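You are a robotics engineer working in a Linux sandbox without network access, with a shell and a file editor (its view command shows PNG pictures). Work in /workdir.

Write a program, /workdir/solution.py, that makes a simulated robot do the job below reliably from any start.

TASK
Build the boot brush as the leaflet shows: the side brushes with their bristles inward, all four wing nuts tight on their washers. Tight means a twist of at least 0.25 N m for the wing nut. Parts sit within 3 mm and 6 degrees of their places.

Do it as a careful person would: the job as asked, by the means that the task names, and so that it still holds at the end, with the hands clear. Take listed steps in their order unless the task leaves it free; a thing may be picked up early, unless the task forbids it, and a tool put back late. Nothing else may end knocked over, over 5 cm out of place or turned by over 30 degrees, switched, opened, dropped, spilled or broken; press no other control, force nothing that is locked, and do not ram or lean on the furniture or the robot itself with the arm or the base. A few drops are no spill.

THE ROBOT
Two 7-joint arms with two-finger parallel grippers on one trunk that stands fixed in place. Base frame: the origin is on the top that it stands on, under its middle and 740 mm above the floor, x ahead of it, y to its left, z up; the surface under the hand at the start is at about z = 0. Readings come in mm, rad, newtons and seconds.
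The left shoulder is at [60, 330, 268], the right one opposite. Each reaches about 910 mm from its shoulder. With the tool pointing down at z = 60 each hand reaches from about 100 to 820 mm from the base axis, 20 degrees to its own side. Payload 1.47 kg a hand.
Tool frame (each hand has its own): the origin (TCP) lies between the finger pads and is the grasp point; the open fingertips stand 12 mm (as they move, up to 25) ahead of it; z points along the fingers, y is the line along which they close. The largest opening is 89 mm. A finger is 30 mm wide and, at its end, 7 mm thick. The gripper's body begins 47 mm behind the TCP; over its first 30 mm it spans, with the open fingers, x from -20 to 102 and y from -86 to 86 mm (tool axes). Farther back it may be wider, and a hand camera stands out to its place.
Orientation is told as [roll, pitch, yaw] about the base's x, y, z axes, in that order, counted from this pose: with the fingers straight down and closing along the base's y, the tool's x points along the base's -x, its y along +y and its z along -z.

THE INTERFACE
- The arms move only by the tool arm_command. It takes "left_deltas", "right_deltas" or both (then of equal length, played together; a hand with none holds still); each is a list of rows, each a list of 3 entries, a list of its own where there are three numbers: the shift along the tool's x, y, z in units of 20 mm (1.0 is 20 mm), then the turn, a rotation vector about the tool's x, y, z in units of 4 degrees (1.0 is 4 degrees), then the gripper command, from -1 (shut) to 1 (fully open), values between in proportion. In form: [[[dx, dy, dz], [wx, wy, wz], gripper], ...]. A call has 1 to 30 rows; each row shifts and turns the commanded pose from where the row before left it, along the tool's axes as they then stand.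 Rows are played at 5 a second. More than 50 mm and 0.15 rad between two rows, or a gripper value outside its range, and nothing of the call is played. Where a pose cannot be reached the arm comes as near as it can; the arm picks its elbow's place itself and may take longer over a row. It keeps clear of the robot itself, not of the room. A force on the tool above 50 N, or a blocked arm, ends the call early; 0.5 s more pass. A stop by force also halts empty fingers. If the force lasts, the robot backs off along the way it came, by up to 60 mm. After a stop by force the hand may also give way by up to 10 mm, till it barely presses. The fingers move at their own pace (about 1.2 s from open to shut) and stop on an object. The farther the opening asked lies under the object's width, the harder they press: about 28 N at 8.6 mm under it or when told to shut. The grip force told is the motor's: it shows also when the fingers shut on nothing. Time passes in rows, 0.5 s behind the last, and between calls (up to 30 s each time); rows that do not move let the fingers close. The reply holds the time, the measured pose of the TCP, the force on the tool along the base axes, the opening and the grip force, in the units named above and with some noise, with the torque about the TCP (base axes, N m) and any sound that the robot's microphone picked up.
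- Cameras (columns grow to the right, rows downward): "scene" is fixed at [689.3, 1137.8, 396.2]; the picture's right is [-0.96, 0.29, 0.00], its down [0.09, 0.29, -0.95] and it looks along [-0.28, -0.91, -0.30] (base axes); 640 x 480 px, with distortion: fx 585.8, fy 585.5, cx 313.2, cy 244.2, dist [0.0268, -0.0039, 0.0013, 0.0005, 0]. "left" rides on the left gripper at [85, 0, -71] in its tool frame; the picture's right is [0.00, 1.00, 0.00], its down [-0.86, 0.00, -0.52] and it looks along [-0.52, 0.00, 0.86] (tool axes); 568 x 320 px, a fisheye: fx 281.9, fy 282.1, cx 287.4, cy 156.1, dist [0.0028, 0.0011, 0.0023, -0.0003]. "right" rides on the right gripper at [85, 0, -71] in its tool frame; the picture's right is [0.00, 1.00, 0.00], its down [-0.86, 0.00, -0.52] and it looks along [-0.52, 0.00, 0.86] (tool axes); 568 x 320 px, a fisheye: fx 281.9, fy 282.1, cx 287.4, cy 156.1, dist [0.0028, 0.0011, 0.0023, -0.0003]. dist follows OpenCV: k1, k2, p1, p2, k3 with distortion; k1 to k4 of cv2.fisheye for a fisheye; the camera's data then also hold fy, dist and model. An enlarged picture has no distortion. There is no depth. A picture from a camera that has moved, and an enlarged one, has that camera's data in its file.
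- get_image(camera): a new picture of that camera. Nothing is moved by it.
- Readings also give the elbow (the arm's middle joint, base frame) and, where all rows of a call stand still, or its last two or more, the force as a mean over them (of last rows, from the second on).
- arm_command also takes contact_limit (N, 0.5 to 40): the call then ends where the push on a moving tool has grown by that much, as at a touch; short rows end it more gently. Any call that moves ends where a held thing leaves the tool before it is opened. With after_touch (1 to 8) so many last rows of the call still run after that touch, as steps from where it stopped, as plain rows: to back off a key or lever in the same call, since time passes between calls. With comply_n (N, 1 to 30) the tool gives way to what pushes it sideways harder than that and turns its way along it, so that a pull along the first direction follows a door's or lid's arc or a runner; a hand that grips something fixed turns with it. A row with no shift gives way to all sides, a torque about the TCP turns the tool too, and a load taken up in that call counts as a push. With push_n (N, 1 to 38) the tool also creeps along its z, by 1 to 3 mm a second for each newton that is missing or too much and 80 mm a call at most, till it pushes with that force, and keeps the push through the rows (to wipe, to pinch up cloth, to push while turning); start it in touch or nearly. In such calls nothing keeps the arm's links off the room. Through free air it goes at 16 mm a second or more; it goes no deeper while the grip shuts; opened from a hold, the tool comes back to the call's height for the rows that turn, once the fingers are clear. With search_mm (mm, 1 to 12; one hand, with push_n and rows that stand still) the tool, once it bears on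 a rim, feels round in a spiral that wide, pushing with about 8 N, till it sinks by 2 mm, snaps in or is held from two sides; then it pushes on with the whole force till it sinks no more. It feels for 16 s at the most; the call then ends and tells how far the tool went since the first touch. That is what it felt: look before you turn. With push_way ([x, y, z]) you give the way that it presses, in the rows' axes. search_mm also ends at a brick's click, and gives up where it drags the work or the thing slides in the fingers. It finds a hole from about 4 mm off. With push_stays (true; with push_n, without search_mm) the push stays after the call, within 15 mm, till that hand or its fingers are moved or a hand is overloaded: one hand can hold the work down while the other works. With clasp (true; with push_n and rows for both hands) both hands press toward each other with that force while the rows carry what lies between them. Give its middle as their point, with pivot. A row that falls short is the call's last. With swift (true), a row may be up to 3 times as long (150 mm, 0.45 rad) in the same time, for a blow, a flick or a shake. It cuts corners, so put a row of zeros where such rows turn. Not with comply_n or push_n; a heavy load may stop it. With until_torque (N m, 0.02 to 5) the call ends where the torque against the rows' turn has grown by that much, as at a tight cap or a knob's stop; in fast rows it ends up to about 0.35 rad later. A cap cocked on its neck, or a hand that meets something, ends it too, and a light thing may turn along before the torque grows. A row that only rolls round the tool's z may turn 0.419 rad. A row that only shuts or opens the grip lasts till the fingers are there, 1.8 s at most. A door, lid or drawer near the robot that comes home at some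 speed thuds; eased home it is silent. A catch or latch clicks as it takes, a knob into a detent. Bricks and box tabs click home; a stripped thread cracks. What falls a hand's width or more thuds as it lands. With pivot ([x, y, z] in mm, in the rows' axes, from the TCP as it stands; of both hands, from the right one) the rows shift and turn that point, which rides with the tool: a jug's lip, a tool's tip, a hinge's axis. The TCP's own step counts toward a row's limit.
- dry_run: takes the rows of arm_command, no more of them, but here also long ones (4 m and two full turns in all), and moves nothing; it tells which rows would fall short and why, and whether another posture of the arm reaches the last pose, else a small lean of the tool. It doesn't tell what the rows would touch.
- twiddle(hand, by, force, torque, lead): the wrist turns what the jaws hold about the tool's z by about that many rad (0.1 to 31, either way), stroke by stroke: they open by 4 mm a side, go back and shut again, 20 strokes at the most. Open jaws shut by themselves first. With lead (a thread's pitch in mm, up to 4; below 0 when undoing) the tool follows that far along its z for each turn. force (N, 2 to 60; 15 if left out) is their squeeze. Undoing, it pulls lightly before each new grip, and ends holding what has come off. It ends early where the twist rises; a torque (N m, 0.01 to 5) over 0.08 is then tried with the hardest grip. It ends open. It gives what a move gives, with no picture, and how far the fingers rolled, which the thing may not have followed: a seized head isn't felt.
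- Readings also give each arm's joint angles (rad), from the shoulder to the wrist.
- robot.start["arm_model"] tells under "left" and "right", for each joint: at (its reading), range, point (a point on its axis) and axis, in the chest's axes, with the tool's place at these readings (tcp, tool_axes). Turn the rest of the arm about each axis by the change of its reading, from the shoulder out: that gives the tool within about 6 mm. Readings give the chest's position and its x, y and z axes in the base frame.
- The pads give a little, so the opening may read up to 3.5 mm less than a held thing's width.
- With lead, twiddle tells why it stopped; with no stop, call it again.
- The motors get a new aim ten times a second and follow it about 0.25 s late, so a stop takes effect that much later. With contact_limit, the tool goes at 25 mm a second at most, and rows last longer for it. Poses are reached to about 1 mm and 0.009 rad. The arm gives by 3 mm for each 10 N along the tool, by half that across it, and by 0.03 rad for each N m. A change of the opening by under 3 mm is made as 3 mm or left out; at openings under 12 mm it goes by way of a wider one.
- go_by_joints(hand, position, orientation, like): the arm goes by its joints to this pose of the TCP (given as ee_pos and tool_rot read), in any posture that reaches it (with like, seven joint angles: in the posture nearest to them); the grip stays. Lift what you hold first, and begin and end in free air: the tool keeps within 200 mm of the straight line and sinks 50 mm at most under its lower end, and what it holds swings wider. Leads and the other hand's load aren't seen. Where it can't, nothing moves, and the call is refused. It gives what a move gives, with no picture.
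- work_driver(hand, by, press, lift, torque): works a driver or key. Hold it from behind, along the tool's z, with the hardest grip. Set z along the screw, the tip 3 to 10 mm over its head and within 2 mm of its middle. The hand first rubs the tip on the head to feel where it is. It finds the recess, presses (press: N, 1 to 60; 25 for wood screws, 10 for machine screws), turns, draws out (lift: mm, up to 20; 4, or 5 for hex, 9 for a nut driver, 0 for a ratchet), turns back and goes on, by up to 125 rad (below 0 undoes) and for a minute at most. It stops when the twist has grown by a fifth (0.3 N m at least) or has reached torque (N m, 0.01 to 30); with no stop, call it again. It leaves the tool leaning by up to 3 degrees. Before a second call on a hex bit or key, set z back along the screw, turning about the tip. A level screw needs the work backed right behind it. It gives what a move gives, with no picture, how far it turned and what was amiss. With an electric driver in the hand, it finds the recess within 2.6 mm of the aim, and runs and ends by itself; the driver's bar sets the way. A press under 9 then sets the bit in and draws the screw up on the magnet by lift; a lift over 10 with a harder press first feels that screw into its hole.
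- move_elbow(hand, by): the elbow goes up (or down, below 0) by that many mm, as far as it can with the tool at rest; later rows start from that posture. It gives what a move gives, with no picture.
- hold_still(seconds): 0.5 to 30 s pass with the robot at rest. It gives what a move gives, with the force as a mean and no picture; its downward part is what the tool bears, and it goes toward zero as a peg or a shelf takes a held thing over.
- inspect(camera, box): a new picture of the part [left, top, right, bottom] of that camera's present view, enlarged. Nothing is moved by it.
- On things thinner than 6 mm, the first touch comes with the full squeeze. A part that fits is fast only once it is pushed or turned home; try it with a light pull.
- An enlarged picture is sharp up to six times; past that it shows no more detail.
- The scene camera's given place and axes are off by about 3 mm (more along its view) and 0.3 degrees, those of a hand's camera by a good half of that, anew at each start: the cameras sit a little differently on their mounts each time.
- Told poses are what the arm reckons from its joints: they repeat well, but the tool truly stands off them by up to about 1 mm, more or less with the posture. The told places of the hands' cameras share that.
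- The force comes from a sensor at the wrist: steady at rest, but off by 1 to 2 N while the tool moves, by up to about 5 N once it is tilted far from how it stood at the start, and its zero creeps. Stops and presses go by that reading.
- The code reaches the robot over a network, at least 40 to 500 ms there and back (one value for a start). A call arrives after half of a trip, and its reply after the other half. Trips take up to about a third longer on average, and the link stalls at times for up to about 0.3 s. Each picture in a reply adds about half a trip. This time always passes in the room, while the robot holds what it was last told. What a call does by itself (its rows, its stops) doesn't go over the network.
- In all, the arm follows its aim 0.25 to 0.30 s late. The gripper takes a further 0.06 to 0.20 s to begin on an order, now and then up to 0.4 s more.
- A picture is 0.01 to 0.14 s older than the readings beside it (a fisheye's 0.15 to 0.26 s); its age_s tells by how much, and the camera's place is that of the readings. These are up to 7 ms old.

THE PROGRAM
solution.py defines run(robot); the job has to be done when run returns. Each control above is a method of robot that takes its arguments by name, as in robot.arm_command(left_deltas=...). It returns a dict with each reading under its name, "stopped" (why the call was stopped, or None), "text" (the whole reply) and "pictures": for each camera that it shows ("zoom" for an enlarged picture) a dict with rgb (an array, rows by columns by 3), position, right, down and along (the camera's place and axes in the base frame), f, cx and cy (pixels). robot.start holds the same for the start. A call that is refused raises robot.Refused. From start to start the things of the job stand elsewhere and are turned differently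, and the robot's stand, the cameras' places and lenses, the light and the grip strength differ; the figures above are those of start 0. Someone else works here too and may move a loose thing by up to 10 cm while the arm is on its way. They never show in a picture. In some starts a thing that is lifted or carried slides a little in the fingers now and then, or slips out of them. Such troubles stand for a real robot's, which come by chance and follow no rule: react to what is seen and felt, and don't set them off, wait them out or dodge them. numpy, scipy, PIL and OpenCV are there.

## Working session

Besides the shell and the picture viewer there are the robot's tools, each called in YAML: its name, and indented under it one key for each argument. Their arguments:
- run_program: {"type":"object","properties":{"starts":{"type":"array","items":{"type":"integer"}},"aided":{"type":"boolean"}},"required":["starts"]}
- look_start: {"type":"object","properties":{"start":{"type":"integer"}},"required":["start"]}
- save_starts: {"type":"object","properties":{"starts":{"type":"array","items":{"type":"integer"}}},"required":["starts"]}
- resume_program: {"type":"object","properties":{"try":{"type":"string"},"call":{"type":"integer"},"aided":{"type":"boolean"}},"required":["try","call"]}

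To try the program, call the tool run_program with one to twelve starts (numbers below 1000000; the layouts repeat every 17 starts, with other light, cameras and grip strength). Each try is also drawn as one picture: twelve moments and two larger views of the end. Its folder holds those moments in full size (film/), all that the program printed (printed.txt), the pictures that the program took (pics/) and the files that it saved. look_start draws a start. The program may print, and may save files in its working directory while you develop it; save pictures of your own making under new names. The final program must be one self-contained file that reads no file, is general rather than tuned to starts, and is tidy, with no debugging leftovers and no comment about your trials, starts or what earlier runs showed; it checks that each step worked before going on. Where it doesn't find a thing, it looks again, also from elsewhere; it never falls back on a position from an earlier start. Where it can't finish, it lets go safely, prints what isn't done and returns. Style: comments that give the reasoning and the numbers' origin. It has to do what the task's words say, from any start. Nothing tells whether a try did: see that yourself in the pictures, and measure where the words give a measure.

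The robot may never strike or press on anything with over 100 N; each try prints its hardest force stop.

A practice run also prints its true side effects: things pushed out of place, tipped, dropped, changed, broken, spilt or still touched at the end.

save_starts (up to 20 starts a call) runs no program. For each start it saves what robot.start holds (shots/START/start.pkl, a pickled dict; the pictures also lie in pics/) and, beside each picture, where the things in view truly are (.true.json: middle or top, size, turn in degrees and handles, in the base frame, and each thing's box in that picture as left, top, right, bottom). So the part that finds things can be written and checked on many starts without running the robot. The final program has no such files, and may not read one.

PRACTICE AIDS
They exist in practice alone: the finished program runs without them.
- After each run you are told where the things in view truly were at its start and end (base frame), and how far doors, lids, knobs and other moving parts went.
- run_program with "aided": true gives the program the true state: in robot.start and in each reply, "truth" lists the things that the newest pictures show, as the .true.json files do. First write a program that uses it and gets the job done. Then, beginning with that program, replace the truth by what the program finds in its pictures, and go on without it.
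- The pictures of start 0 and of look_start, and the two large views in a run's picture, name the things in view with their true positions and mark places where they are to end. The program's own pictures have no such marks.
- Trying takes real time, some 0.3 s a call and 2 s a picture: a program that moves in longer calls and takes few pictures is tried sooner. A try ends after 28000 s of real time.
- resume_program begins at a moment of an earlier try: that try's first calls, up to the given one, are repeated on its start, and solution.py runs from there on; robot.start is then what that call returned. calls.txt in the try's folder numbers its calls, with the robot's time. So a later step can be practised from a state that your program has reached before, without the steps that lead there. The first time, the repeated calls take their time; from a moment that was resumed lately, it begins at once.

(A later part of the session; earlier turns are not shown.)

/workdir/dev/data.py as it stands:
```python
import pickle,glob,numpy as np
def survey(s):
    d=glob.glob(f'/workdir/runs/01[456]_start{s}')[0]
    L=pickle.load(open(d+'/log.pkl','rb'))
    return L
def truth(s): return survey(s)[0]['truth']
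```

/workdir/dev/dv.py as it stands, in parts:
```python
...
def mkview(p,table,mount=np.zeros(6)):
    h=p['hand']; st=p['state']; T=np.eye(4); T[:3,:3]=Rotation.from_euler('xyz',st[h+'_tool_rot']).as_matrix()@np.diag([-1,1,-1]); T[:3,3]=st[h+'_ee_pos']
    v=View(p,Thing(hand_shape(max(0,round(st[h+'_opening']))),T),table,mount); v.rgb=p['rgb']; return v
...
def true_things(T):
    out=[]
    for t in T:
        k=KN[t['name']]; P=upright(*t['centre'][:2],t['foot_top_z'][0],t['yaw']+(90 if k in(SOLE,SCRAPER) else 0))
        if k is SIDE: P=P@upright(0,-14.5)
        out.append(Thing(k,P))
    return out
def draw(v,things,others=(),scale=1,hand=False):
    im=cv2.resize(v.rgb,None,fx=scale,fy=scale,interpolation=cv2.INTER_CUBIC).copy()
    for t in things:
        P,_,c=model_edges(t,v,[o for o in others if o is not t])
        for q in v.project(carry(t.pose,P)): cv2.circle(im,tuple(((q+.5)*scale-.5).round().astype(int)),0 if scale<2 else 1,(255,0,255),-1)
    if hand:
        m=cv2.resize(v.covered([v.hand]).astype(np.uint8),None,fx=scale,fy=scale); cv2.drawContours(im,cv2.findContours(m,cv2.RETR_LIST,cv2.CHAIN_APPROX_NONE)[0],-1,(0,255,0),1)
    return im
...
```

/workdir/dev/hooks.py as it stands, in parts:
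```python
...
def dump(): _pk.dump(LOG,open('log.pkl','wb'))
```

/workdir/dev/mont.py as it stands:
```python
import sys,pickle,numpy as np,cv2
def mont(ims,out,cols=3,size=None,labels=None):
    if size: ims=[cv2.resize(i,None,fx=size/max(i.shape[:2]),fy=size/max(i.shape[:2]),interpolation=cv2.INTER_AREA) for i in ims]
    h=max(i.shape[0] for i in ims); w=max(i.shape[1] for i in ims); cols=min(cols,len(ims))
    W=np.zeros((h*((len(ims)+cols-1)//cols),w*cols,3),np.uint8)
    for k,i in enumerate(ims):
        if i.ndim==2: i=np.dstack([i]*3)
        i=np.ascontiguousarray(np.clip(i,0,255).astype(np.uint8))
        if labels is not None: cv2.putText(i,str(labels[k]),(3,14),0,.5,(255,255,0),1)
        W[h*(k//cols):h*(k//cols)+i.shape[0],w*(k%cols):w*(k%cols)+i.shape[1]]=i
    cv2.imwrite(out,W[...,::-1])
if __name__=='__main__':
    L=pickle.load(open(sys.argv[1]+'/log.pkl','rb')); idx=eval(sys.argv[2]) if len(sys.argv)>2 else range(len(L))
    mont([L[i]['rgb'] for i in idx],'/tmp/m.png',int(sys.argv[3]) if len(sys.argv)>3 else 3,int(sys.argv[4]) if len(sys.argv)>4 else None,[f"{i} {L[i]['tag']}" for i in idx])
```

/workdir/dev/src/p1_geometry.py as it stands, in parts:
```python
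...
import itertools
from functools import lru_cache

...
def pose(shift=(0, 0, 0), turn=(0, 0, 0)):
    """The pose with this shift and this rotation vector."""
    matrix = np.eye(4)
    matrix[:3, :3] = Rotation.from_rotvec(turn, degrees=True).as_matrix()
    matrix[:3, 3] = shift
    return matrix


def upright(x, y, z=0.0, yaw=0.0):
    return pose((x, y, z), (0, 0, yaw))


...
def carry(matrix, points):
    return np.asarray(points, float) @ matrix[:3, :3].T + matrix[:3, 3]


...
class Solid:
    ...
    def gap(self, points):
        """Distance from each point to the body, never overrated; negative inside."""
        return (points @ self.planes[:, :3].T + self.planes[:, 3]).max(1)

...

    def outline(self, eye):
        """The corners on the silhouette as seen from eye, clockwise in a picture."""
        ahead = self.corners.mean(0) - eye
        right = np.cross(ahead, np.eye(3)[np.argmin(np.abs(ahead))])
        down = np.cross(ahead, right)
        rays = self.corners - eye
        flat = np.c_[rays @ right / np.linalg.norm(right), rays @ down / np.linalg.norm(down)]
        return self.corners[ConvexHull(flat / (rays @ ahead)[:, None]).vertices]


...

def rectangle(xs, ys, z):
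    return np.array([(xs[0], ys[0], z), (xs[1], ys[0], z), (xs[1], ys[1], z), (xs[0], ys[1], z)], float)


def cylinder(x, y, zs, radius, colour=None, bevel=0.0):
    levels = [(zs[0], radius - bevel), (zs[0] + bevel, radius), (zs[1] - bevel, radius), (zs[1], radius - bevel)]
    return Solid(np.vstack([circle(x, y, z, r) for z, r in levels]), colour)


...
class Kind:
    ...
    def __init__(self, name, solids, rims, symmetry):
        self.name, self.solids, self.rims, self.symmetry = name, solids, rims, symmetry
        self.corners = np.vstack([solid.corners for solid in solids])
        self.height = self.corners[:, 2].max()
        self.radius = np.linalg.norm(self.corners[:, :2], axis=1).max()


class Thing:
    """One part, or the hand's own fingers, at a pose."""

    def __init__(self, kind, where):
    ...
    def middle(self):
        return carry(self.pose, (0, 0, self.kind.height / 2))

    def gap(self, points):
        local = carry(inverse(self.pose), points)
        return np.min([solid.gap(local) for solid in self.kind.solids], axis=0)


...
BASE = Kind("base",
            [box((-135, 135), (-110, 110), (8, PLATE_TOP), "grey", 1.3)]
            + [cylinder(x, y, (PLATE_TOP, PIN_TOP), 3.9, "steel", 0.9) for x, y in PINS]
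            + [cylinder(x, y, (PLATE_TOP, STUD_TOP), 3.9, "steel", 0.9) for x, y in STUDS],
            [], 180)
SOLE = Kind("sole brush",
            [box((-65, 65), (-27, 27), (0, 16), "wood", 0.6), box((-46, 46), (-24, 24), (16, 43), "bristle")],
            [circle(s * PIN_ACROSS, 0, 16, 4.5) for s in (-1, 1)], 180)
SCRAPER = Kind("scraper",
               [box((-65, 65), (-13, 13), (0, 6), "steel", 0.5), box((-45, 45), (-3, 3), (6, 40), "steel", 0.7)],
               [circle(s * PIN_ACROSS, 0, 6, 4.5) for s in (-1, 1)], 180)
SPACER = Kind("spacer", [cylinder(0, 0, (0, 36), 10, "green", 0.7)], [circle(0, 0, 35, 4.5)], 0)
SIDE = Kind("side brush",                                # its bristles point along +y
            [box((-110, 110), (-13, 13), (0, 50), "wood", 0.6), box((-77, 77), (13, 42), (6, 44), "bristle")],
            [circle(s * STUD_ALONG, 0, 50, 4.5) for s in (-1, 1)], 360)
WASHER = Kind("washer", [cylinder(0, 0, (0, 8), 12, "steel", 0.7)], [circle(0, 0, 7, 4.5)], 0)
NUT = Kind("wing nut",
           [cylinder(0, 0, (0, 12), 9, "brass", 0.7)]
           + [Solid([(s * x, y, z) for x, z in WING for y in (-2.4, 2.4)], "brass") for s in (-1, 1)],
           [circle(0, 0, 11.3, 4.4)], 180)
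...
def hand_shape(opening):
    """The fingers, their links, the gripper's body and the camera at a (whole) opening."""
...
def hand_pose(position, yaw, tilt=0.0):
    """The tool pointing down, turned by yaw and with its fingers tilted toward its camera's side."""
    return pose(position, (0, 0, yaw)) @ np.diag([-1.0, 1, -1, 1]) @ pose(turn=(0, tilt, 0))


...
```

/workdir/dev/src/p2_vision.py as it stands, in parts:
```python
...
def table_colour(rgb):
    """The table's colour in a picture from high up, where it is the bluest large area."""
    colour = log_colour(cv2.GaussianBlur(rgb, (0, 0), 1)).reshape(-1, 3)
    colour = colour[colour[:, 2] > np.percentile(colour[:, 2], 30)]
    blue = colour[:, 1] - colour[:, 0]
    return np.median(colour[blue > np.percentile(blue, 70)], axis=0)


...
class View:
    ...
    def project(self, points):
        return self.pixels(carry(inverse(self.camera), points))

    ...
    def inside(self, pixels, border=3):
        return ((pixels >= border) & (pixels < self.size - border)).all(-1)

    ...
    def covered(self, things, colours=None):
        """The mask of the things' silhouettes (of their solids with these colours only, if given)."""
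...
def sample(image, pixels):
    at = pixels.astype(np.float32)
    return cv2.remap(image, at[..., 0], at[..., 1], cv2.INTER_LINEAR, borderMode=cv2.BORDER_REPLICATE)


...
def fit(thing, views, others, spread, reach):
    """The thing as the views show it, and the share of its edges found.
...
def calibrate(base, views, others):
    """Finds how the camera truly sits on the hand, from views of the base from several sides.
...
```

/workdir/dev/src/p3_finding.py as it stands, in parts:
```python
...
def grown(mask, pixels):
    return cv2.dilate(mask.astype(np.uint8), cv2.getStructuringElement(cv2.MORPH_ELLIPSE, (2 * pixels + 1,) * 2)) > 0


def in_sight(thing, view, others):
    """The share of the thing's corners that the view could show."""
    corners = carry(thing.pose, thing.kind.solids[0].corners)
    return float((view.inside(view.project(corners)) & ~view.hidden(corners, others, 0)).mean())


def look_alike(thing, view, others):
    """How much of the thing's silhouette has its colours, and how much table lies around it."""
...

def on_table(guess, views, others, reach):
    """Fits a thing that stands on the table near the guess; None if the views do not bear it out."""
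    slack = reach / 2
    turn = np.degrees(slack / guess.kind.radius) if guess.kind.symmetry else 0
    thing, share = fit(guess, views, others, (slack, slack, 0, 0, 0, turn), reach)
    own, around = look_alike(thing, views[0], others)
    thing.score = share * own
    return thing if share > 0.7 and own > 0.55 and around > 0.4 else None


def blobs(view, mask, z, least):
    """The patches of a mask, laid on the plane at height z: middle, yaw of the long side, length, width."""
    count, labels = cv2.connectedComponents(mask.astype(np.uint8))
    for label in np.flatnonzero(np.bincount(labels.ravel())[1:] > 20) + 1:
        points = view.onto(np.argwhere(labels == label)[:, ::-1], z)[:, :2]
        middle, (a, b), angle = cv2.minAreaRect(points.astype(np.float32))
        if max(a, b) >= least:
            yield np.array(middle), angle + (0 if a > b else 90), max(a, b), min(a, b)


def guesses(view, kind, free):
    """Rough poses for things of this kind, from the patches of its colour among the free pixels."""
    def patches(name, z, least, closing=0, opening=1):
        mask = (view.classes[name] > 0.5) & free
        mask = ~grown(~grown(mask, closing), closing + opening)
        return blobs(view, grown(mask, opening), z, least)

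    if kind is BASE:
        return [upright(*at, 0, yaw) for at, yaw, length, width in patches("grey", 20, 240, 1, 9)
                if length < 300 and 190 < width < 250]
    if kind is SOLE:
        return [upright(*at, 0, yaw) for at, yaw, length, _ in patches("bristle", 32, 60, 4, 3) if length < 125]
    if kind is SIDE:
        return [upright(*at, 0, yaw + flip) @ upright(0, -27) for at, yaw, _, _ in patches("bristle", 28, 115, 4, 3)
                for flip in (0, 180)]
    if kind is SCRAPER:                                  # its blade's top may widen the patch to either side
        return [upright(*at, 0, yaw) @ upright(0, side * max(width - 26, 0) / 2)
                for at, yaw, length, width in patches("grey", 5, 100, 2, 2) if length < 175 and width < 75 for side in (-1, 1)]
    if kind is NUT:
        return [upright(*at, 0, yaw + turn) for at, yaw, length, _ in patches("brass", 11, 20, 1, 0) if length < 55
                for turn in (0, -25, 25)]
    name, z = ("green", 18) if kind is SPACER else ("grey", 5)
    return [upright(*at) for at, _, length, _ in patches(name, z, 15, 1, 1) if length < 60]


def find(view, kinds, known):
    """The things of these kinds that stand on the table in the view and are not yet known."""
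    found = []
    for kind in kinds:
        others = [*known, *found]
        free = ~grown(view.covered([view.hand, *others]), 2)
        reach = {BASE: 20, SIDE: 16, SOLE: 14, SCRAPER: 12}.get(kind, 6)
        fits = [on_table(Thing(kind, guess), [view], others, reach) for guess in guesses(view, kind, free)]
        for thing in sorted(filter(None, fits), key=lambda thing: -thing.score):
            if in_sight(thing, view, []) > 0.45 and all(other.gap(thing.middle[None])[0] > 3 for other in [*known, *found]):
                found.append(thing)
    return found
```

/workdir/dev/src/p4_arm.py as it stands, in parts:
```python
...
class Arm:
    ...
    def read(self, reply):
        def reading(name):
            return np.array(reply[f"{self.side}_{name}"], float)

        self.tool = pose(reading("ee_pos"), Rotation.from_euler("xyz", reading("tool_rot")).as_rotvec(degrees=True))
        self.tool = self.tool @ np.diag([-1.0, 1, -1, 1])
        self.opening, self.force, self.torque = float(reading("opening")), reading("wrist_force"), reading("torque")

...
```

View /tmp/m.png

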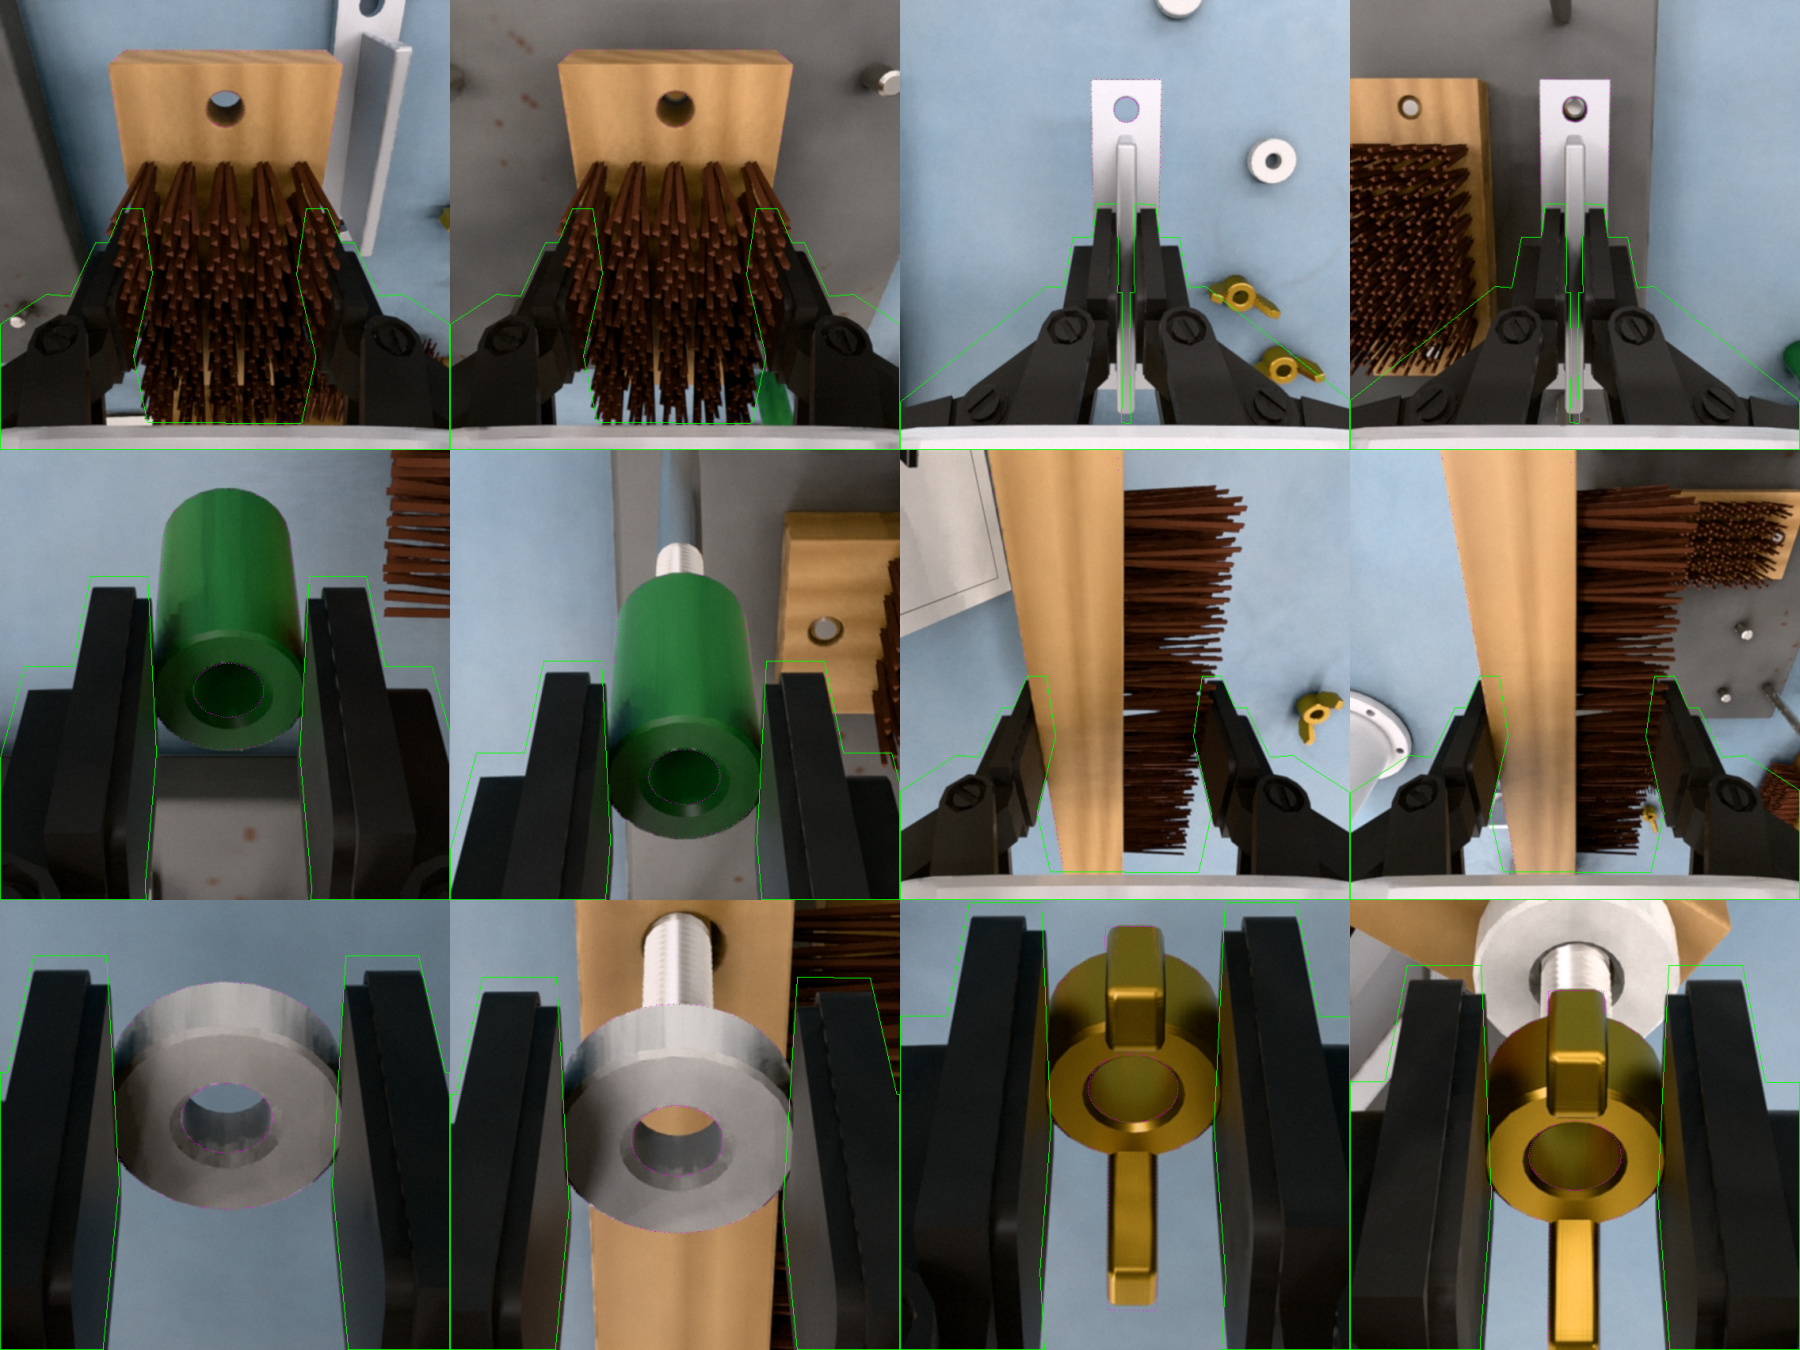

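```bash
cd /workdir; python3 - <<'E'
p='dev/src/p1_geometry.py'; s=open(p).read()
old=s[s.index('def rectangle('):s.index('def cylinder(')]
s=s.replace(old,'')
s=s.replace('''    def outline(self, eye):''','''    def skin(self):
        """Points on the surface, about 4 mm from each other."""
        axes = [np.linspace(low, high, int((high - low) // 4) + 2) for low, high in zip(self.corners.min(0), self.corners.max(0))]
        grid = np.stack(np.meshgrid(*axes), -1).reshape(-1, 3)
        return np.vstack([self.corners[::4], grid[np.abs(self.gap(grid)) < 2]])

    def outline(self, eye):''')
s=s.replace('''        self.radius = np.linalg.norm(self.corners[:, :2], axis=1).max()
''','''        self.radius = np.linalg.norm(self.corners[:, :2], axis=1).max()

    @cached_property
    def skin(self):
        return np.vstack([solid.skin() for solid in self.solids])
''')
s=s.replace('from functools import lru_cache','from functools import cached_property, lru_cache')
open(p,'w').write(s)

p='dev/src/p3_finding.py'; s=open(p).read()
old=s[s.index('def on_table('):s.index('def blobs(')]
new='''def on_table(guess, view, others, reach):
    """Fits a thing that stands on the table near the guess; None if the view does not bear it out."""
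    slack = reach / 2
    turn = np.degrees(slack / guess.kind.radius) if guess.kind.symmetry else 0
    thing, share = fit(guess, [view], others, (slack, slack, 0, 0, 0, turn), reach)
    own, around = look_alike(thing, view, others)
    thing.score = share * own * around
    return thing if share > 0.85 and own > 0.68 and around > 0.65 and in_sight(thing, view, []) > 0.7 else None


'''
s=s.replace(old,new)
old=s[s.index('def find('):]
new='''def find(view, kinds, known):
    """The things of these kinds that stand on the table in the view and are not yet known."""
    found = []
    for kind in kinds:
        others = [*known, *found]
        free = ~grown(view.covered([view.hand, *others]), 2)
        reach = {BASE: 20, SIDE: 16, SOLE: 14, SCRAPER: 12}.get(kind, 6)
        fits = [on_table(Thing(kind, guess), view, others, reach) for guess in guesses(view, kind, free)]
        for thing in sorted(filter(None, fits), key=lambda thing: -thing.score):
            if all(other.gap(thing.middle[None])[0] > 3 for other in [*known, *found]):
                found.append(thing)
    return found


PARTS = (SIDE, SOLE, SCRAPER, SPACER, NUT, WASHER)       # large ones first, as their pieces may look like small ones
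CELL = 5.0                                               # of the map of the table
CELLS = np.dstack([*np.meshgrid(np.arange(-200, 1000, CELL), np.arange(-800, 1000, CELL)), np.zeros((360, 240))])
LEAN = 0.45             # the leaflet leans back by 0.6 mm per mm of height; somewhat less is counted on


class Bench:
    """What is known of the table: the base, the parts on it, the loose parts and the free room."""

    def __init__(self):
        self.base = None
        self.built = []                                   # things with poses in the base's frame
        self.loose = []
        self.bare = np.zeros(CELLS.shape[:2], bool)       # where the table has been seen
        self.seen = np.zeros(CELLS.shape[:2], bool)

    def things(self, but=None):
        built = [Thing(part.kind, self.base.pose @ part.pose) for part in self.built]
        return [thing for thing in (self.base, *built, *self.loose) if thing is not but]

    def note(self, view):
        """Takes in a picture: loose parts may have been moved since the last one."""
        for thing in list(self.loose):
            others = self.things(but=thing)
            if in_sight(thing, view, others) > 0.45:
                fresh = on_table(thing, view, others, 6)
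                if fresh:
                    thing.pose, thing.score = fresh.pose, fresh.score
                elif look_alike(thing, view, others)[0] < 0.6:
                    self.loose.remove(thing)
        self.loose += find(view, PARTS, self.things())

        pixels = view.project(CELLS)
        shown = view.inside(pixels) & (sample(np.uint8(grown(view.covered([view.hand, *self.things()]), 3)), pixels) == 0)
        self.seen |= shown
        self.bare |= shown & (sample(view.classes["table"], pixels) > 0.5)

    def taken(self):
        """The cells of the map that something large hides: the leaflet, mainly."""
        return grown(~grown(self.bare | ~self.seen, 3), 3)

    def obstacles(self, near, but=None):
        """Points on everything that the hand could touch when it works near a place."""
        taken = self.taken()
        foot = CELLS[taken & grown(~taken, 1)]
        away = (foot - self.base.pose[:3, 3]) * (1, 1, 0)
        slope = away * LEAN / np.linalg.norm(away, axis=1, keepdims=True) + (0, 0, 1)
        points = np.vstack([foot + z * slope for z in range(0, 340, 8)]
                           + [carry(thing.pose, thing.kind.skin) for thing in self.things(but)])
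        return points[np.linalg.norm(points[:, :2] - near[:2], axis=1) < 200]


def clearance(tool, opening, obstacles):
    """How far the hand stays from the points.  What lies below the fingertips does not count."""
    hand = Thing(hand_shape(round(opening)), tool)
    above = obstacles[obstacles[:, 2] > carry(tool, hand.kind.corners)[:, 2].min() - 1]
    return hand.gap(above).min() if len(above) else np.inf


'''
s=s.replace(old,new); open(p,'w').write(s)
E
cat > /tmp/b.py <<'E'
exec(open('/workdir/dev/dv.py').read())
import time
from collections import Counter
C={}; ims=[]
for s in range(17):
    L=survey(s); T=true_things(truth(s)); B=Bench(); C[s]={}
    for h,first,cal,idx in(('left',6,(6,7,8,9,10),(4,2)),('right',16,(16,17,18,19,20),(14,12))):
        tab=table_colour(L[first]['rgb']); V=[mkview(L[i],tab) for i in cal]
        b=find(V[0],[BASE],[])[0]
        mount,B.base,share=calibrate(b,V,[]); C[s][h]=(tab,mount,B.base.pose)
        for i in (first,)+idx: B.note(mkview(L[i],tab,mount))
    n=Counter(t.kind.name for t in B.loose)
    bad=[(f.kind.name,f.pose[:2,3].round(),round(f.score,2)) for f in B.loose if f.kind is not NUT and min(np.linalg.norm(t.pose[:2,3]-f.pose[:2,3]) for t in T if t.kind is f.kind)>4]
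    print(s,[n[k.name] for k in PARTS],bad,'min score',[round(min(t.score for t in B.loose if t.kind is k),2) for k in PARTS])
    im=np.dstack([B.taken()*255,B.bare*120,~B.seen*120]).astype(np.uint8)
    for t in B.things():
        q=((carry(t.pose,t.kind.skin)[:,:2]-(-200,-800))/5).round().astype(int); im[q[:,1],q[:,0]]=255
    ims.append(im[70:330])
pickle.dump(C,open('dev/cal.pkl','wb'))
t=time.time(); O=B.obstacles(B.loose[0].middle); print(len(O),time.time()-t); t=time.time(); clearance(hand_pose(B.loose[0].middle,0),50,O); clearance(hand_pose(B.loose[0].middle,0),50,O); print(time.time()-t)
mont(ims,'/tmp/m.png',6,None,range(17))
E
time python3 /tmp/b.py
```

```text
0 [2, 2, 2, 4, 4, 4] [] min score [0.93, 0.85, 0.91, 0.85, 0.75, 0.9]
1 [2, 2, 2, 4, 4, 4] [] min score [0.87, 0.79, 0.69, 0.82, 0.79, 0.9]
2 [1, 2, 2, 4, 5, 4] [] min score [0.93, 0.82, 0.89, 0.85, 0.69, 0.96]
3 [2, 2, 2, 4, 4, 4] [] min score [0.94, 0.86, 0.82, 0.89, 0.8, 0.86]
4 [2, 2, 2, 3, 4, 4] [] min score [0.91, 0.77, 0.85, 0.85, 0.74, 0.93]
5 [2, 2, 2, 4, 4, 5] [('washer', array([226.,  26.]), 0.61)] min score [0.87, 0.83, 0.7, 0.88, 0.78, 0.61]
6 [2, 2, 2, 4, 4, 4] [] min score [0.93, 0.83, 0.86, 0.88, 0.78, 0.93]
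7 [2, 2, 2, 4, 4, 4] [] min score [0.75, 0.86, 0.87, 0.85, 0.77, 0.85]
8 [2, 2, 2, 4, 4, 4] [] min score [0.74, 0.83, 0.77, 0.89, 0.79, 0.86]Traceback (most recent call last):
  File "/tmp/b.py", line 14, in <module>
    print(s,[n[k.name] for k in PARTS],bad,'min score',[round(min(t.score for t in B.loose if t.kind is k),2) for k in PARTS])
                                                              ~~~^^^^^^^^^^^^^^^^^^^^^^^^^^^^^^^^^^^^^^^^^
ValueError: min() iterable argument is empty

real	0m55.616s
user	1m8.564s
sys	0m0.548s
```

View /tmp/m.png

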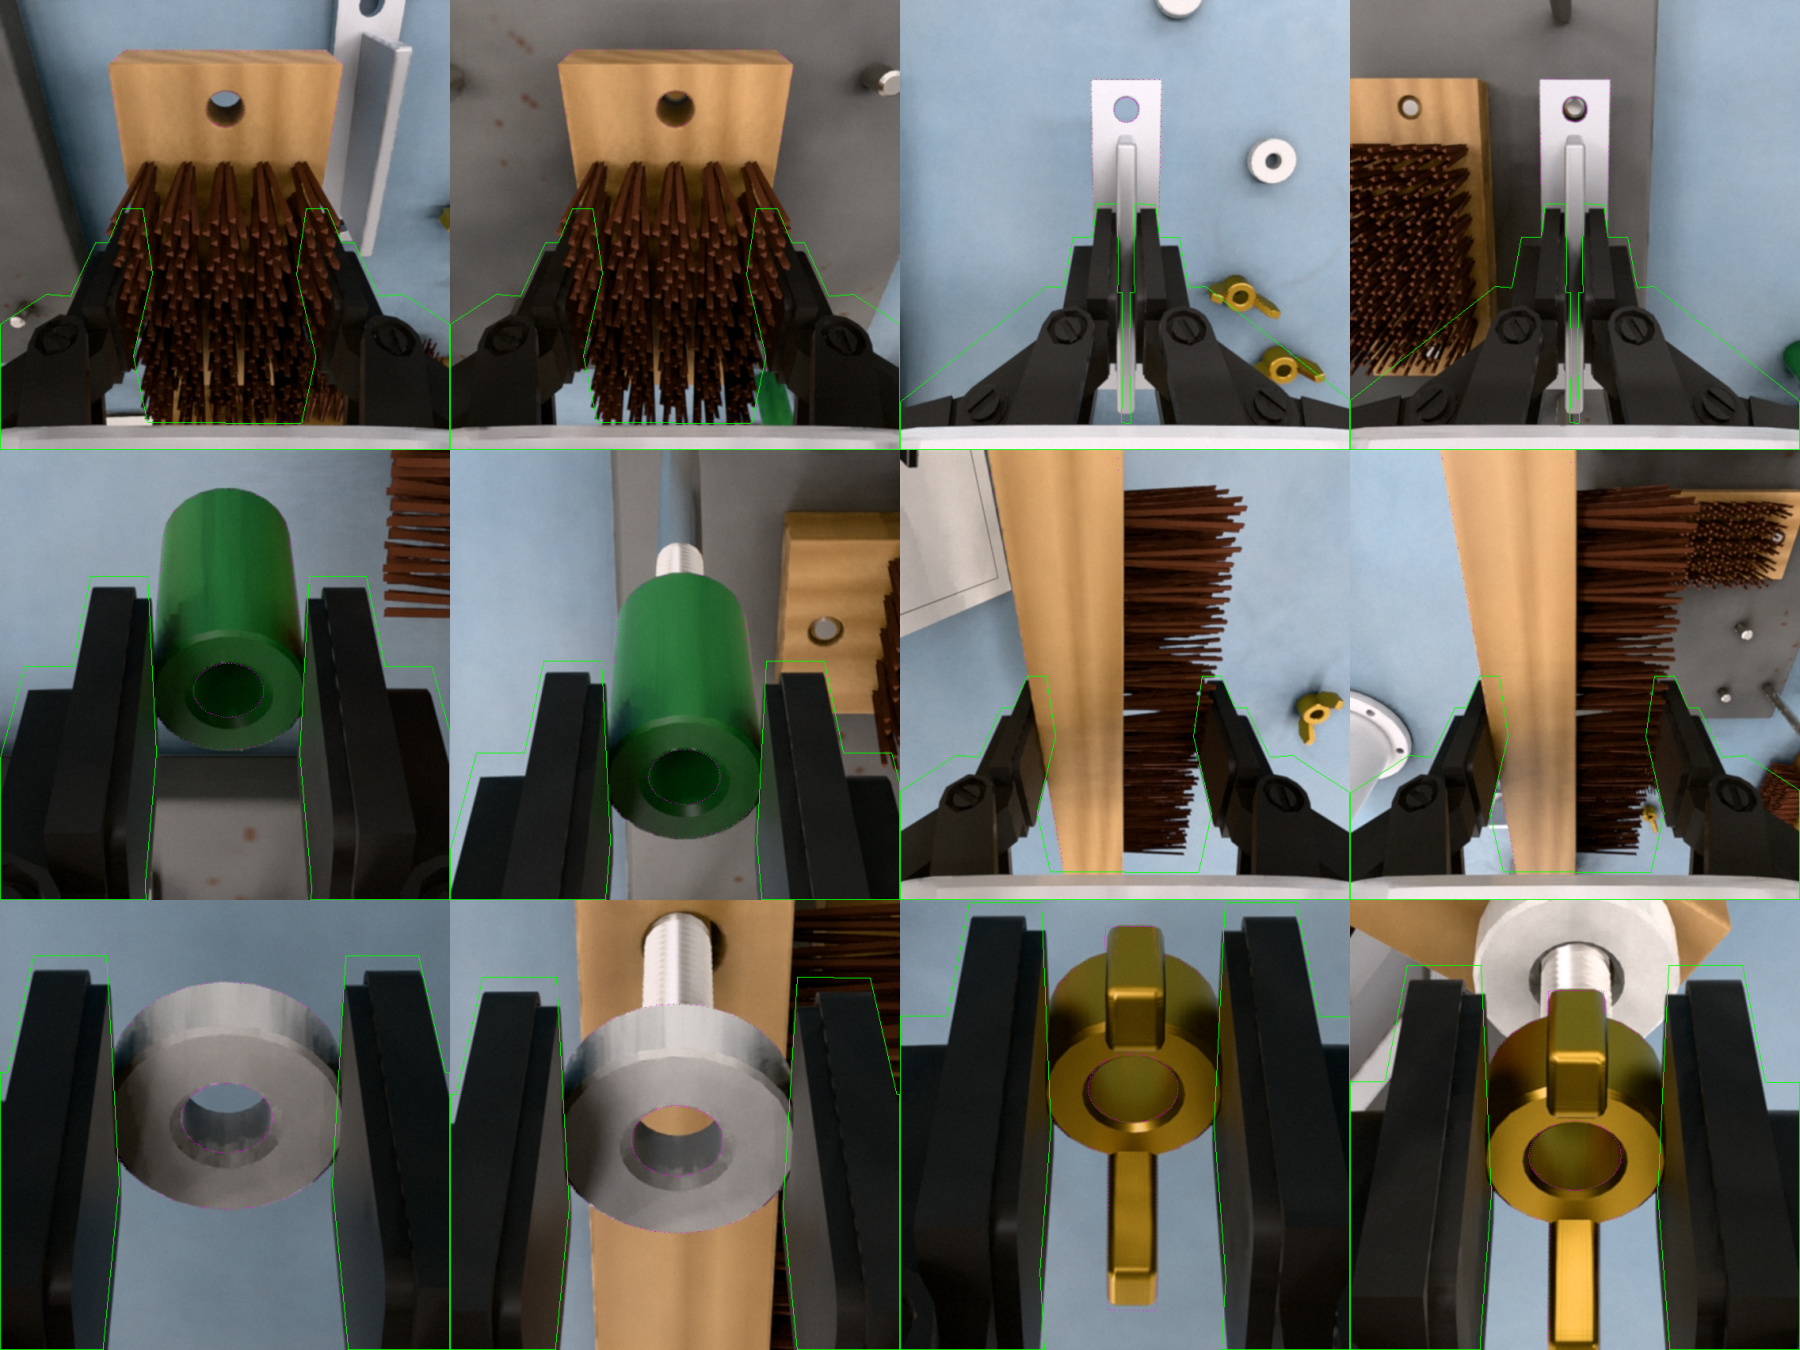

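```bash
cd /workdir; cat > /tmp/a.py <<'E'
exec(open('/workdir/dev/dv.py').read())
C={}
for s in range(17):
    L=survey(s); C[s]={}
    for h,first,cal in(('left',6,(6,7,8,9,10)),('right',16,(16,17,18,19,20))):
        tab=table_colour(L[first]['rgb']); V=[mkview(L[i],tab) for i in cal]
        mount,b,share=calibrate(find(V[0],[BASE],[])[0],V,[]); C[s][h]=(tab,mount,b.pose)
pickle.dump(C,open('dev/cal.pkl','wb'))
E
python3 /tmp/a.py
cat > /tmp/b.py <<'E'
exec(open('/workdir/dev/dv.py').read())
from collections import Counter
C=pickle.load(open('dev/cal.pkl','rb')); ims=[]
for s in eval(sys.argv[1]):
    L=survey(s); T=true_things(truth(s)); B=Bench(); VV=[]
    for h,idx in(('left',(6,4,2)),('right',(16,14,12))):
        tab,mount,bp=C[s][h]; B.base=Thing(BASE,bp)
        for i in idx: v=mkview(L[i],tab,mount); v.i=i; VV.append(v); B.note(v)
    n=Counter(t.kind.name for t in B.loose)
    bad=[(f.kind.name,f.pose[:2,3].round(),round(f.score,2)) for f in B.loose if f.kind is not NUT and min(np.linalg.norm(t.pose[:2,3]-f.pose[:2,3]) for t in T if t.kind is f.kind)>4]
    print(s,[n[k.name] for k in PARTS],bad,[round(min([t.score for t in B.loose if t.kind is k]+[1]),2) for k in PARTS])
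    if n['wing nut']>4: print('   ',[(t.pose[:2,3].round(),round(t.score,2)) for t in B.loose if t.kind is NUT])
    for t in T[1:]:
        if not any(f.kind is t.kind and np.linalg.norm(t.pose[:2,3]-f.pose[:2,3])<4 for f in B.loose):
            print('   missing',t.kind.name,t.pose[:2,3],[(v.i,round(in_sight(t,v,[]),2),np.round(look_alike(t,v,B.things()),2),round(fit(t,[v],B.things(),(2,2,0,0,0,2),4)[1],2)) for v in VV if in_sight(t,v,[])>.5])
    im=np.dstack([B.taken()*255,B.bare*120,~B.seen*120]).astype(np.uint8)
    for t in B.things():
        q=((carry(t.pose,t.kind.skin)[:,:2]-(-200,-800))/5).round().astype(int); im[q[:,1],q[:,0]]=255
    ims.append(im[70:330])
mont(ims,'/tmp/m%s.png'%sys.argv[2],5,None)
E
(OMP_NUM_THREADS=1 python3 /tmp/b.py 'range(9)' 1 > /tmp/o1 2>&1 & OMP_NUM_THREADS=1 python3 /tmp/b.py 'range(9,17)' 2 > /tmp/o2 2>&1; wait; cat /tmp/o1 /tmp/o2)
```

```text
0 [2, 2, 2, 4, 4, 4] [] [0.93, 0.85, 0.91, 0.85, 0.75, 0.9]
1 [2, 2, 2, 4, 4, 4] [] [0.87, 0.79, 0.69, 0.82, 0.79, 0.9]
2 [1, 2, 2, 4, 5, 4] [] [0.93, 0.82, 0.89, 0.85, 0.69, 0.96]
    [(array([683., 435.]), 0.81), (array([670., 485.]), 0.83), (array([230., -70.]), 0.78), (array([186., -23.]), 0.69), (array([ 262., -168.]), 0.69)]
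   missing side brush [341.51 -97.94] [(14, 0.58, array([0.89, 0.92]), 1.0), (12, 0.62, array([0.93, 0.99]), 1.0)]
3 [2, 2, 2, 4, 4, 4] [] [0.94, 0.86, 0.82, 0.89, 0.8, 0.86]
4 [2, 2, 2, 3, 4, 4] [] [0.91, 0.77, 0.85, 0.85, 0.74, 0.93]
   missing spacer [592. 271.] [(6, 1.0, array([0.88, 0.94]), 1.0), (4, 1.0, array([0.84, 0.92]), 1.0), (2, 1.0, array([0.87, 0.91]), 1.0), (16, 1.0, array([0.85, 0.96]), 1.0), (14, 0.77, array([0.41, 0.96]), 0.59)]
5 [2, 2, 2, 4, 4, 5] [('washer', array([226.,  26.]), 0.61)] [0.87, 0.83, 0.7, 0.88, 0.78, 0.61]
6 [2, 2, 2, 4, 4, 4] [] [0.93, 0.83, 0.86, 0.88, 0.78, 0.93]
7 [2, 2, 2, 4, 4, 4] [] [0.75, 0.86, 0.87, 0.85, 0.77, 0.85]
8 [2, 2, 2, 4, 4, 4] [] [0.74, 0.83, 0.77, 0.89, 0.79, 0.86]
9 [2, 2, 0, 4, 4, 4] [] [0.8, 0.83, 1, 0.8, 0.76, 0.91]
   missing scraper [583. 442.] [(6, 1.0, array([0.5, 1. ]), 0.99), (4, 1.0, array([0.63, 1.  ]), 1.0), (2, 1.0, array([0.71, 1.  ]), 1.0), (16, 1.0, array([0.55, 1.  ]), 1.0)]
   missing scraper [142. 120.] [(14, 1.0, array([0.62, 0.96]), 1.0), (12, 1.0, array([0.66, 0.96]), 1.0)]
10 [1, 2, 2, 4, 4, 5] [('washer', array([100., 139.]), 0.75)] [0.94, 0.83, 0.76, 0.87, 0.78, 0.75]
   missing side brush [755.16 295.1 ] [(2, 0.62, array([0.93, 0.98]), 1.0)]
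11 [2, 2, 2, 4, 4, 4] [] [0.79, 0.85, 0.86, 0.86, 0.72, 0.91]
12 [1, 2, 2, 4, 4, 4] [] [0.68, 0.84, 0.88, 0.85, 0.79, 0.95]
   missing side brush [385.79 -90.48] [(14, 0.62, array([0.69, 1.  ]), 1.0)]
13 [2, 2, 2, 4, 4, 4] [] [0.92, 0.83, 0.85, 0.88, 0.75, 0.92]
14 [2, 2, 2, 4, 4, 4] [] [0.87, 0.83, 0.73, 0.91, 0.78, 0.92]
15 [2, 2, 2, 4, 4, 4] [] [0.75, 0.82, 0.88, 0.88, 0.76, 0.8]
16 [1, 2, 2, 4, 4, 4] [] [0.92, 0.84, 0.88, 0.86, 0.76, 0.87]
   missing side brush [ 393.28 -116.52] [(12, 0.62, array([0.94, 1.  ]), 1.0)]
```

```bash
cd /workdir; python3 - <<'E'
p='dev/src/p3_finding.py'; s=open(p).read()
s=s.replace('''    return thing if share > 0.85 and own > 0.68 and around > 0.65 and in_sight(thing, view, []) > 0.7 else None''',
'''    return thing if share > 0.85 and own > 0.45 and own + around > 1.4 and in_sight(thing, view, []) > 0.55 else None''')
s=s.replace('''(view.classes[name] > 0.5) & free''','''(view.classes[name] > 0.4) & free''')
s=s.replace('''    name, z = ("green", 18) if kind is SPACER else ("grey", 5)
    return [upright(*at) for at, _, length, _ in patches(name, z, 15, 1, 1) if length < 60]
''','''    if kind is SPACER:                                   # a long patch may be two of them
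        return [upright(*at, 0, yaw) @ upright(share * length, 0) for at, yaw, length, _ in patches("green", 18, 15)
                for share in ((0, -0.25, 0.25) if length > 45 else (0,))]
    return [upright(*at) for at, _, length, width in patches("grey", 5, 18, 1, 1) if length < 45 and width > 16]
''')
s=s.replace('''            if all(other.gap(thing.middle[None])[0] > 3 for other in [*known, *found]):
''','''            if stands_free(thing, [*known, *found]):
''')
s=s.replace('''def find(view''','''def stands_free(thing, others):
    return all(other.gap(thing.middle[None])[0] > 3 for other in others)


def find(view''')
old=s[s.index('        for thing in list(self.loose):'):s.index('        pixels = view.project(CELLS)')]
new='''        shown = [thing for thing in self.loose if in_sight(thing, view, self.things(but=thing)) > 0.45]
        self.loose = [thing for thing in self.loose if thing not in shown]
        self.loose += find(view, PARTS, self.things())
        self.loose += [thing for thing in shown
                       if stands_free(thing, self.things()) and look_alike(thing, view, self.things())[0] > 0.45]

'''
s=s.replace(old,new)
open(p,'w').write(s)
E
(OMP_NUM_THREADS=1 python3 /tmp/b.py 'range(9)' 1 > /tmp/o1 2>&1 & OMP_NUM_THREADS=1 python3 /tmp/b.py 'range(9,17)' 2 > /tmp/o2 2>&1; wait; cat /tmp/o1 /tmp/o2)
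```

```text
0 [2, 2, 2, 4, 4, 4] [] [0.93, 0.65, 0.91, 0.84, 0.76, 0.91]
1 [2, 2, 2, 4, 4, 4] [] [0.87, 0.79, 0.69, 0.79, 0.79, 0.9]
2 [1, 2, 2, 4, 5, 4] [] [0.93, 0.82, 0.89, 0.86, 0.69, 0.96]
    [(array([670., 485.]), 0.83), (array([682., 435.]), 0.79), (array([230., -70.]), 0.77), (array([186., -23.]), 0.7), (array([ 262., -168.]), 0.69)]
   missing side brush [341.51 -97.94] [(14, 0.58, array([0.89, 0.92]), 1.0), (12, 0.62, array([0.93, 0.99]), 1.0)]
3 [2, 2, 2, 4, 4, 4] [] [0.94, 0.86, 0.83, 0.8, 0.8, 0.86]
4 [2, 2, 3, 3, 4, 4] [('scraper', array([574., 455.]), 0.45)] [0.91, 0.76, 0.45, 0.82, 0.73, 0.93]
   missing spacer [592. 271.] [(6, 1.0, array([0.88, 0.94]), 1.0), (4, 1.0, array([0.84, 0.92]), 1.0), (2, 1.0, array([0.87, 0.91]), 1.0), (16, 1.0, array([0.85, 0.96]), 1.0), (14, 0.77, array([0.41, 0.96]), 0.59)]
5 [2, 2, 2, 4, 4, 4] [] [0.88, 0.83, 0.71, 0.88, 0.78, 0.83]
6 [2, 2, 2, 4, 4, 4] [] [0.79, 0.83, 0.86, 0.88, 0.77, 0.92]
7 [2, 2, 2, 4, 4, 4] [] [0.75, 0.86, 0.89, 0.86, 0.76, 0.85]
8 [2, 2, 2, 4, 4, 4] [] [0.74, 0.83, 0.77, 0.88, 0.79, 0.87]
9 [2, 2, 2, 4, 4, 4] [] [0.8, 0.83, 0.56, 0.79, 0.77, 0.92]
10 [2, 2, 2, 4, 4, 4] [('washer', array([479., 543.]), 0.54)] [0.92, 0.77, 0.76, 0.88, 0.77, 0.54]
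   missing washer [482. 549.] [(6, 1.0, array([0.92, 1.  ]), 0.0), (4, 1.0, array([0.99, 1.  ]), 1.0), (2, 1.0, array([0.97, 1.  ]), 1.0), (16, 0.56, array([0.83, 1.  ]), 0.0)]
11 [2, 2, 2, 4, 4, 4] [] [0.79, 0.85, 0.86, 0.85, 0.72, 0.91]
12 [1, 2, 2, 4, 4, 4] [('washer', array([492., 548.]), 0.57)] [0.59, 0.84, 0.88, 0.86, 0.77, 0.57]
   missing side brush [385.79 -90.48] [(14, 0.62, array([0.69, 1.  ]), 1.0)]
   missing washer [494. 554.] [(6, 0.62, array([0.94, 1.  ]), 0.0), (4, 1.0, array([0.93, 1.  ]), 1.0), (2, 1.0, array([0.82, 1.  ]), 1.0)]
13 [2, 2, 2, 4, 4, 4] [] [0.91, 0.83, 0.85, 0.87, 0.77, 0.92]
14 [2, 2, 2, 4, 4, 4] [] [0.87, 0.82, 0.73, 0.91, 0.8, 0.92]
15 [2, 2, 2, 4, 4, 4] [] [0.75, 0.82, 0.88, 0.87, 0.74, 0.79]
16 [2, 2, 2, 4, 4, 4] [] [0.92, 0.78, 0.88, 0.86, 0.76, 0.87]
```

```bash
cd /workdir; cat > /tmp/c.py <<'E'
exec(open('/workdir/dev/dv.py').read())
C=pickle.load(open('dev/cal.pkl','rb')); ims=[]; s=4
L=survey(s); T=true_things(truth(s)); B=Bench()
for h,idx in(('left',(6,4,2)),('right',(16,14))):
    tab,mount,bp=C[s][h]; B.base=Thing(BASE,bp)
    for i in idx:
        v=mkview(L[i],tab,mount); B.note(v); ims.append(draw(v,B.loose)); print(i,[(t.kind.name[:3],t.pose[:2,3].round().tolist(),round(t.score,2)) for t in B.loose if t.kind in(SPACER,SCRAPER)])
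mont([ims[k] for k in (0,3,4)],'/tmp/m.png',3,None)
E
python3 /tmp/c.py
```

```text
6 [('scr', [569.0, 450.0], 0.61), ('spa', [649.0, 389.0], 0.89), ('spa', [313.0, 46.0], 0.89), ('spa', [257.0, -7.0], 0.87), ('spa', [593.0, 271.0], 0.81)]
4 [('spa', [313.0, 46.0], 0.89), ('spa', [257.0, -7.0], 0.87), ('scr', [568.0, 449.0], 0.8), ('spa', [648.0, 389.0], 0.87), ('spa', [592.0, 270.0], 0.76)]
2 [('spa', [313.0, 46.0], 0.89), ('spa', [257.0, -7.0], 0.87), ('scr', [568.0, 449.0], 0.93), ('spa', [648.0, 389.0], 0.86), ('spa', [592.0, 271.0], 0.79)]
16 [('scr', [185.0, 62.0], 0.73), ('scr', [569.0, 451.0], 0.66), ('scr', [574.0, 455.0], 0.45), ('spa', [649.0, 390.0], 0.86), ('spa', [258.0, -8.0], 0.85), ('spa', [314.0, 45.0], 0.85), ('spa', [593.0, 271.0], 0.82)]
14 [('scr', [569.0, 451.0], 0.66), ('scr', [574.0, 455.0], 0.45), ('spa', [649.0, 390.0], 0.86), ('scr', [185.0, 64.0], 0.86), ('spa', [314.0, 47.0], 0.85), ('spa', [258.0, -7.0], 0.82)]
```

```bash
cd /workdir; python3 - <<'E'
p='dev/src/p3_finding.py'; s=open(p).read()
s=s.replace('''    return all(other.gap(thing.middle[None])[0] > 3 for other in others)
''','''    """Whether the thing has its place to itself, give or take a touch."""
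    skin = carry(thing.pose, thing.kind.skin[::3])
    return all((other.gap(skin) < 1).mean() < 0.15 for other in others)
''')
s=s.replace('''    return thing if share > 0.85 and own > 0.45 and own + around > 1.4 and in_sight(thing, view, []) > 0.55 else None''',
'''    enough = in_sight(thing, view, []) > (0.55 if thing.kind.radius > 50 else 0.9)
    return thing if enough and share > 0.85 and own > 0.45 and own + around > 1.4 else None''')
old=s[s.index('        shown = [thing for'):s.index('        pixels = view.project(CELLS)')]
new='''        sight = {thing: in_sight(thing, view, self.things(but=thing)) for thing in self.loose}
        doubted = [thing for thing in self.loose
                   if sight[thing] > 0.9 or (sight[thing] > 0.45 and not self.still_there(thing, view))]
        self.loose = [thing for thing in self.loose if thing not in doubted]
        self.loose += find(view, PARTS, self.things())
        self.loose += [thing for thing in doubted if stands_free(thing, self.things()) and self.still_there(thing, view)]

'''
s=s.replace(old,new)
s=s.replace('''    def note(self, view):''','''    def still_there(self, thing, view):
        return look_alike(thing, view, self.things(but=thing))[0] > 0.35

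    def note(self, view):''')
open(p,'w').write(s)
E
(OMP_NUM_THREADS=1 python3 /tmp/b.py 'range(9)' 1 > /tmp/o1 2>&1 & OMP_NUM_THREADS=1 python3 /tmp/b.py 'range(9,17)' 2 > /tmp/o2 2>&1; wait; cat /tmp/o1 /tmp/o2)
```

```text
0 [2, 2, 2, 4, 4, 4] [] [0.93, 0.65, 0.91, 0.84, 0.76, 0.91]
1 [2, 2, 2, 4, 4, 4] [] [0.87, 0.79, 0.69, 0.82, 0.79, 0.9]
2 [1, 2, 2, 4, 4, 4] [] [0.93, 0.82, 0.89, 0.86, 0.7, 0.96]
   missing side brush [341.51 -97.94] [(14, 0.58, array([0.9 , 0.92]), 1.0), (12, 0.62, array([0.93, 0.99]), 1.0)]
3 [2, 2, 2, 4, 4, 4] [] [0.94, 0.86, 0.83, 0.8, 0.8, 0.86]
4 [2, 2, 2, 4, 4, 4] [] [0.91, 0.77, 0.85, 0.82, 0.73, 0.93]
5 [2, 2, 2, 4, 4, 4] [] [0.87, 0.83, 0.71, 0.88, 0.78, 0.83]
6 [2, 2, 2, 4, 4, 4] [] [0.93, 0.83, 0.94, 0.88, 0.77, 0.92]
7 [2, 2, 2, 4, 4, 4] [] [0.82, 0.86, 0.89, 0.86, 0.76, 0.85]
8 [2, 2, 2, 4, 4, 4] [] [0.74, 0.83, 0.77, 0.88, 0.79, 0.87]
9 [2, 2, 2, 4, 4, 4] [] [0.8, 0.83, 0.56, 0.79, 0.77, 0.92]
10 [2, 2, 2, 4, 4, 5] [('washer', array([100., 139.]), 0.75), ('scraper', array([143.,  97.]), 0.75)] [0.92, 0.77, 0.75, 0.88, 0.77, 0.75]
   missing scraper [139. 102.] [(16, 0.62, array([0.57, 0.93]), 0.0), (14, 1.0, array([0.76, 0.9 ]), 0.0), (12, 1.0, array([0.91, 0.92]), 0.0)]
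11 [2, 2, 2, 4, 4, 4] [] [0.79, 0.85, 0.86, 0.85, 0.72, 0.91]
12 [1, 2, 2, 4, 4, 4] [] [0.68, 0.84, 0.88, 0.86, 0.77, 0.95]
   missing side brush [385.79 -90.48] [(14, 0.62, array([0.69, 1.  ]), 1.0)]
13 [2, 2, 2, 4, 4, 4] [] [0.92, 0.83, 0.85, 0.87, 0.77, 0.92]
14 [2, 2, 2, 4, 4, 4] [] [0.85, 0.82, 0.73, 0.91, 0.8, 0.92]
15 [2, 2, 2, 4, 4, 4] [] [0.75, 0.82, 0.88, 0.87, 0.74, 0.79]
16 [2, 2, 2, 4, 4, 4] [] [0.92, 0.84, 0.94, 0.86, 0.76, 0.87]
```

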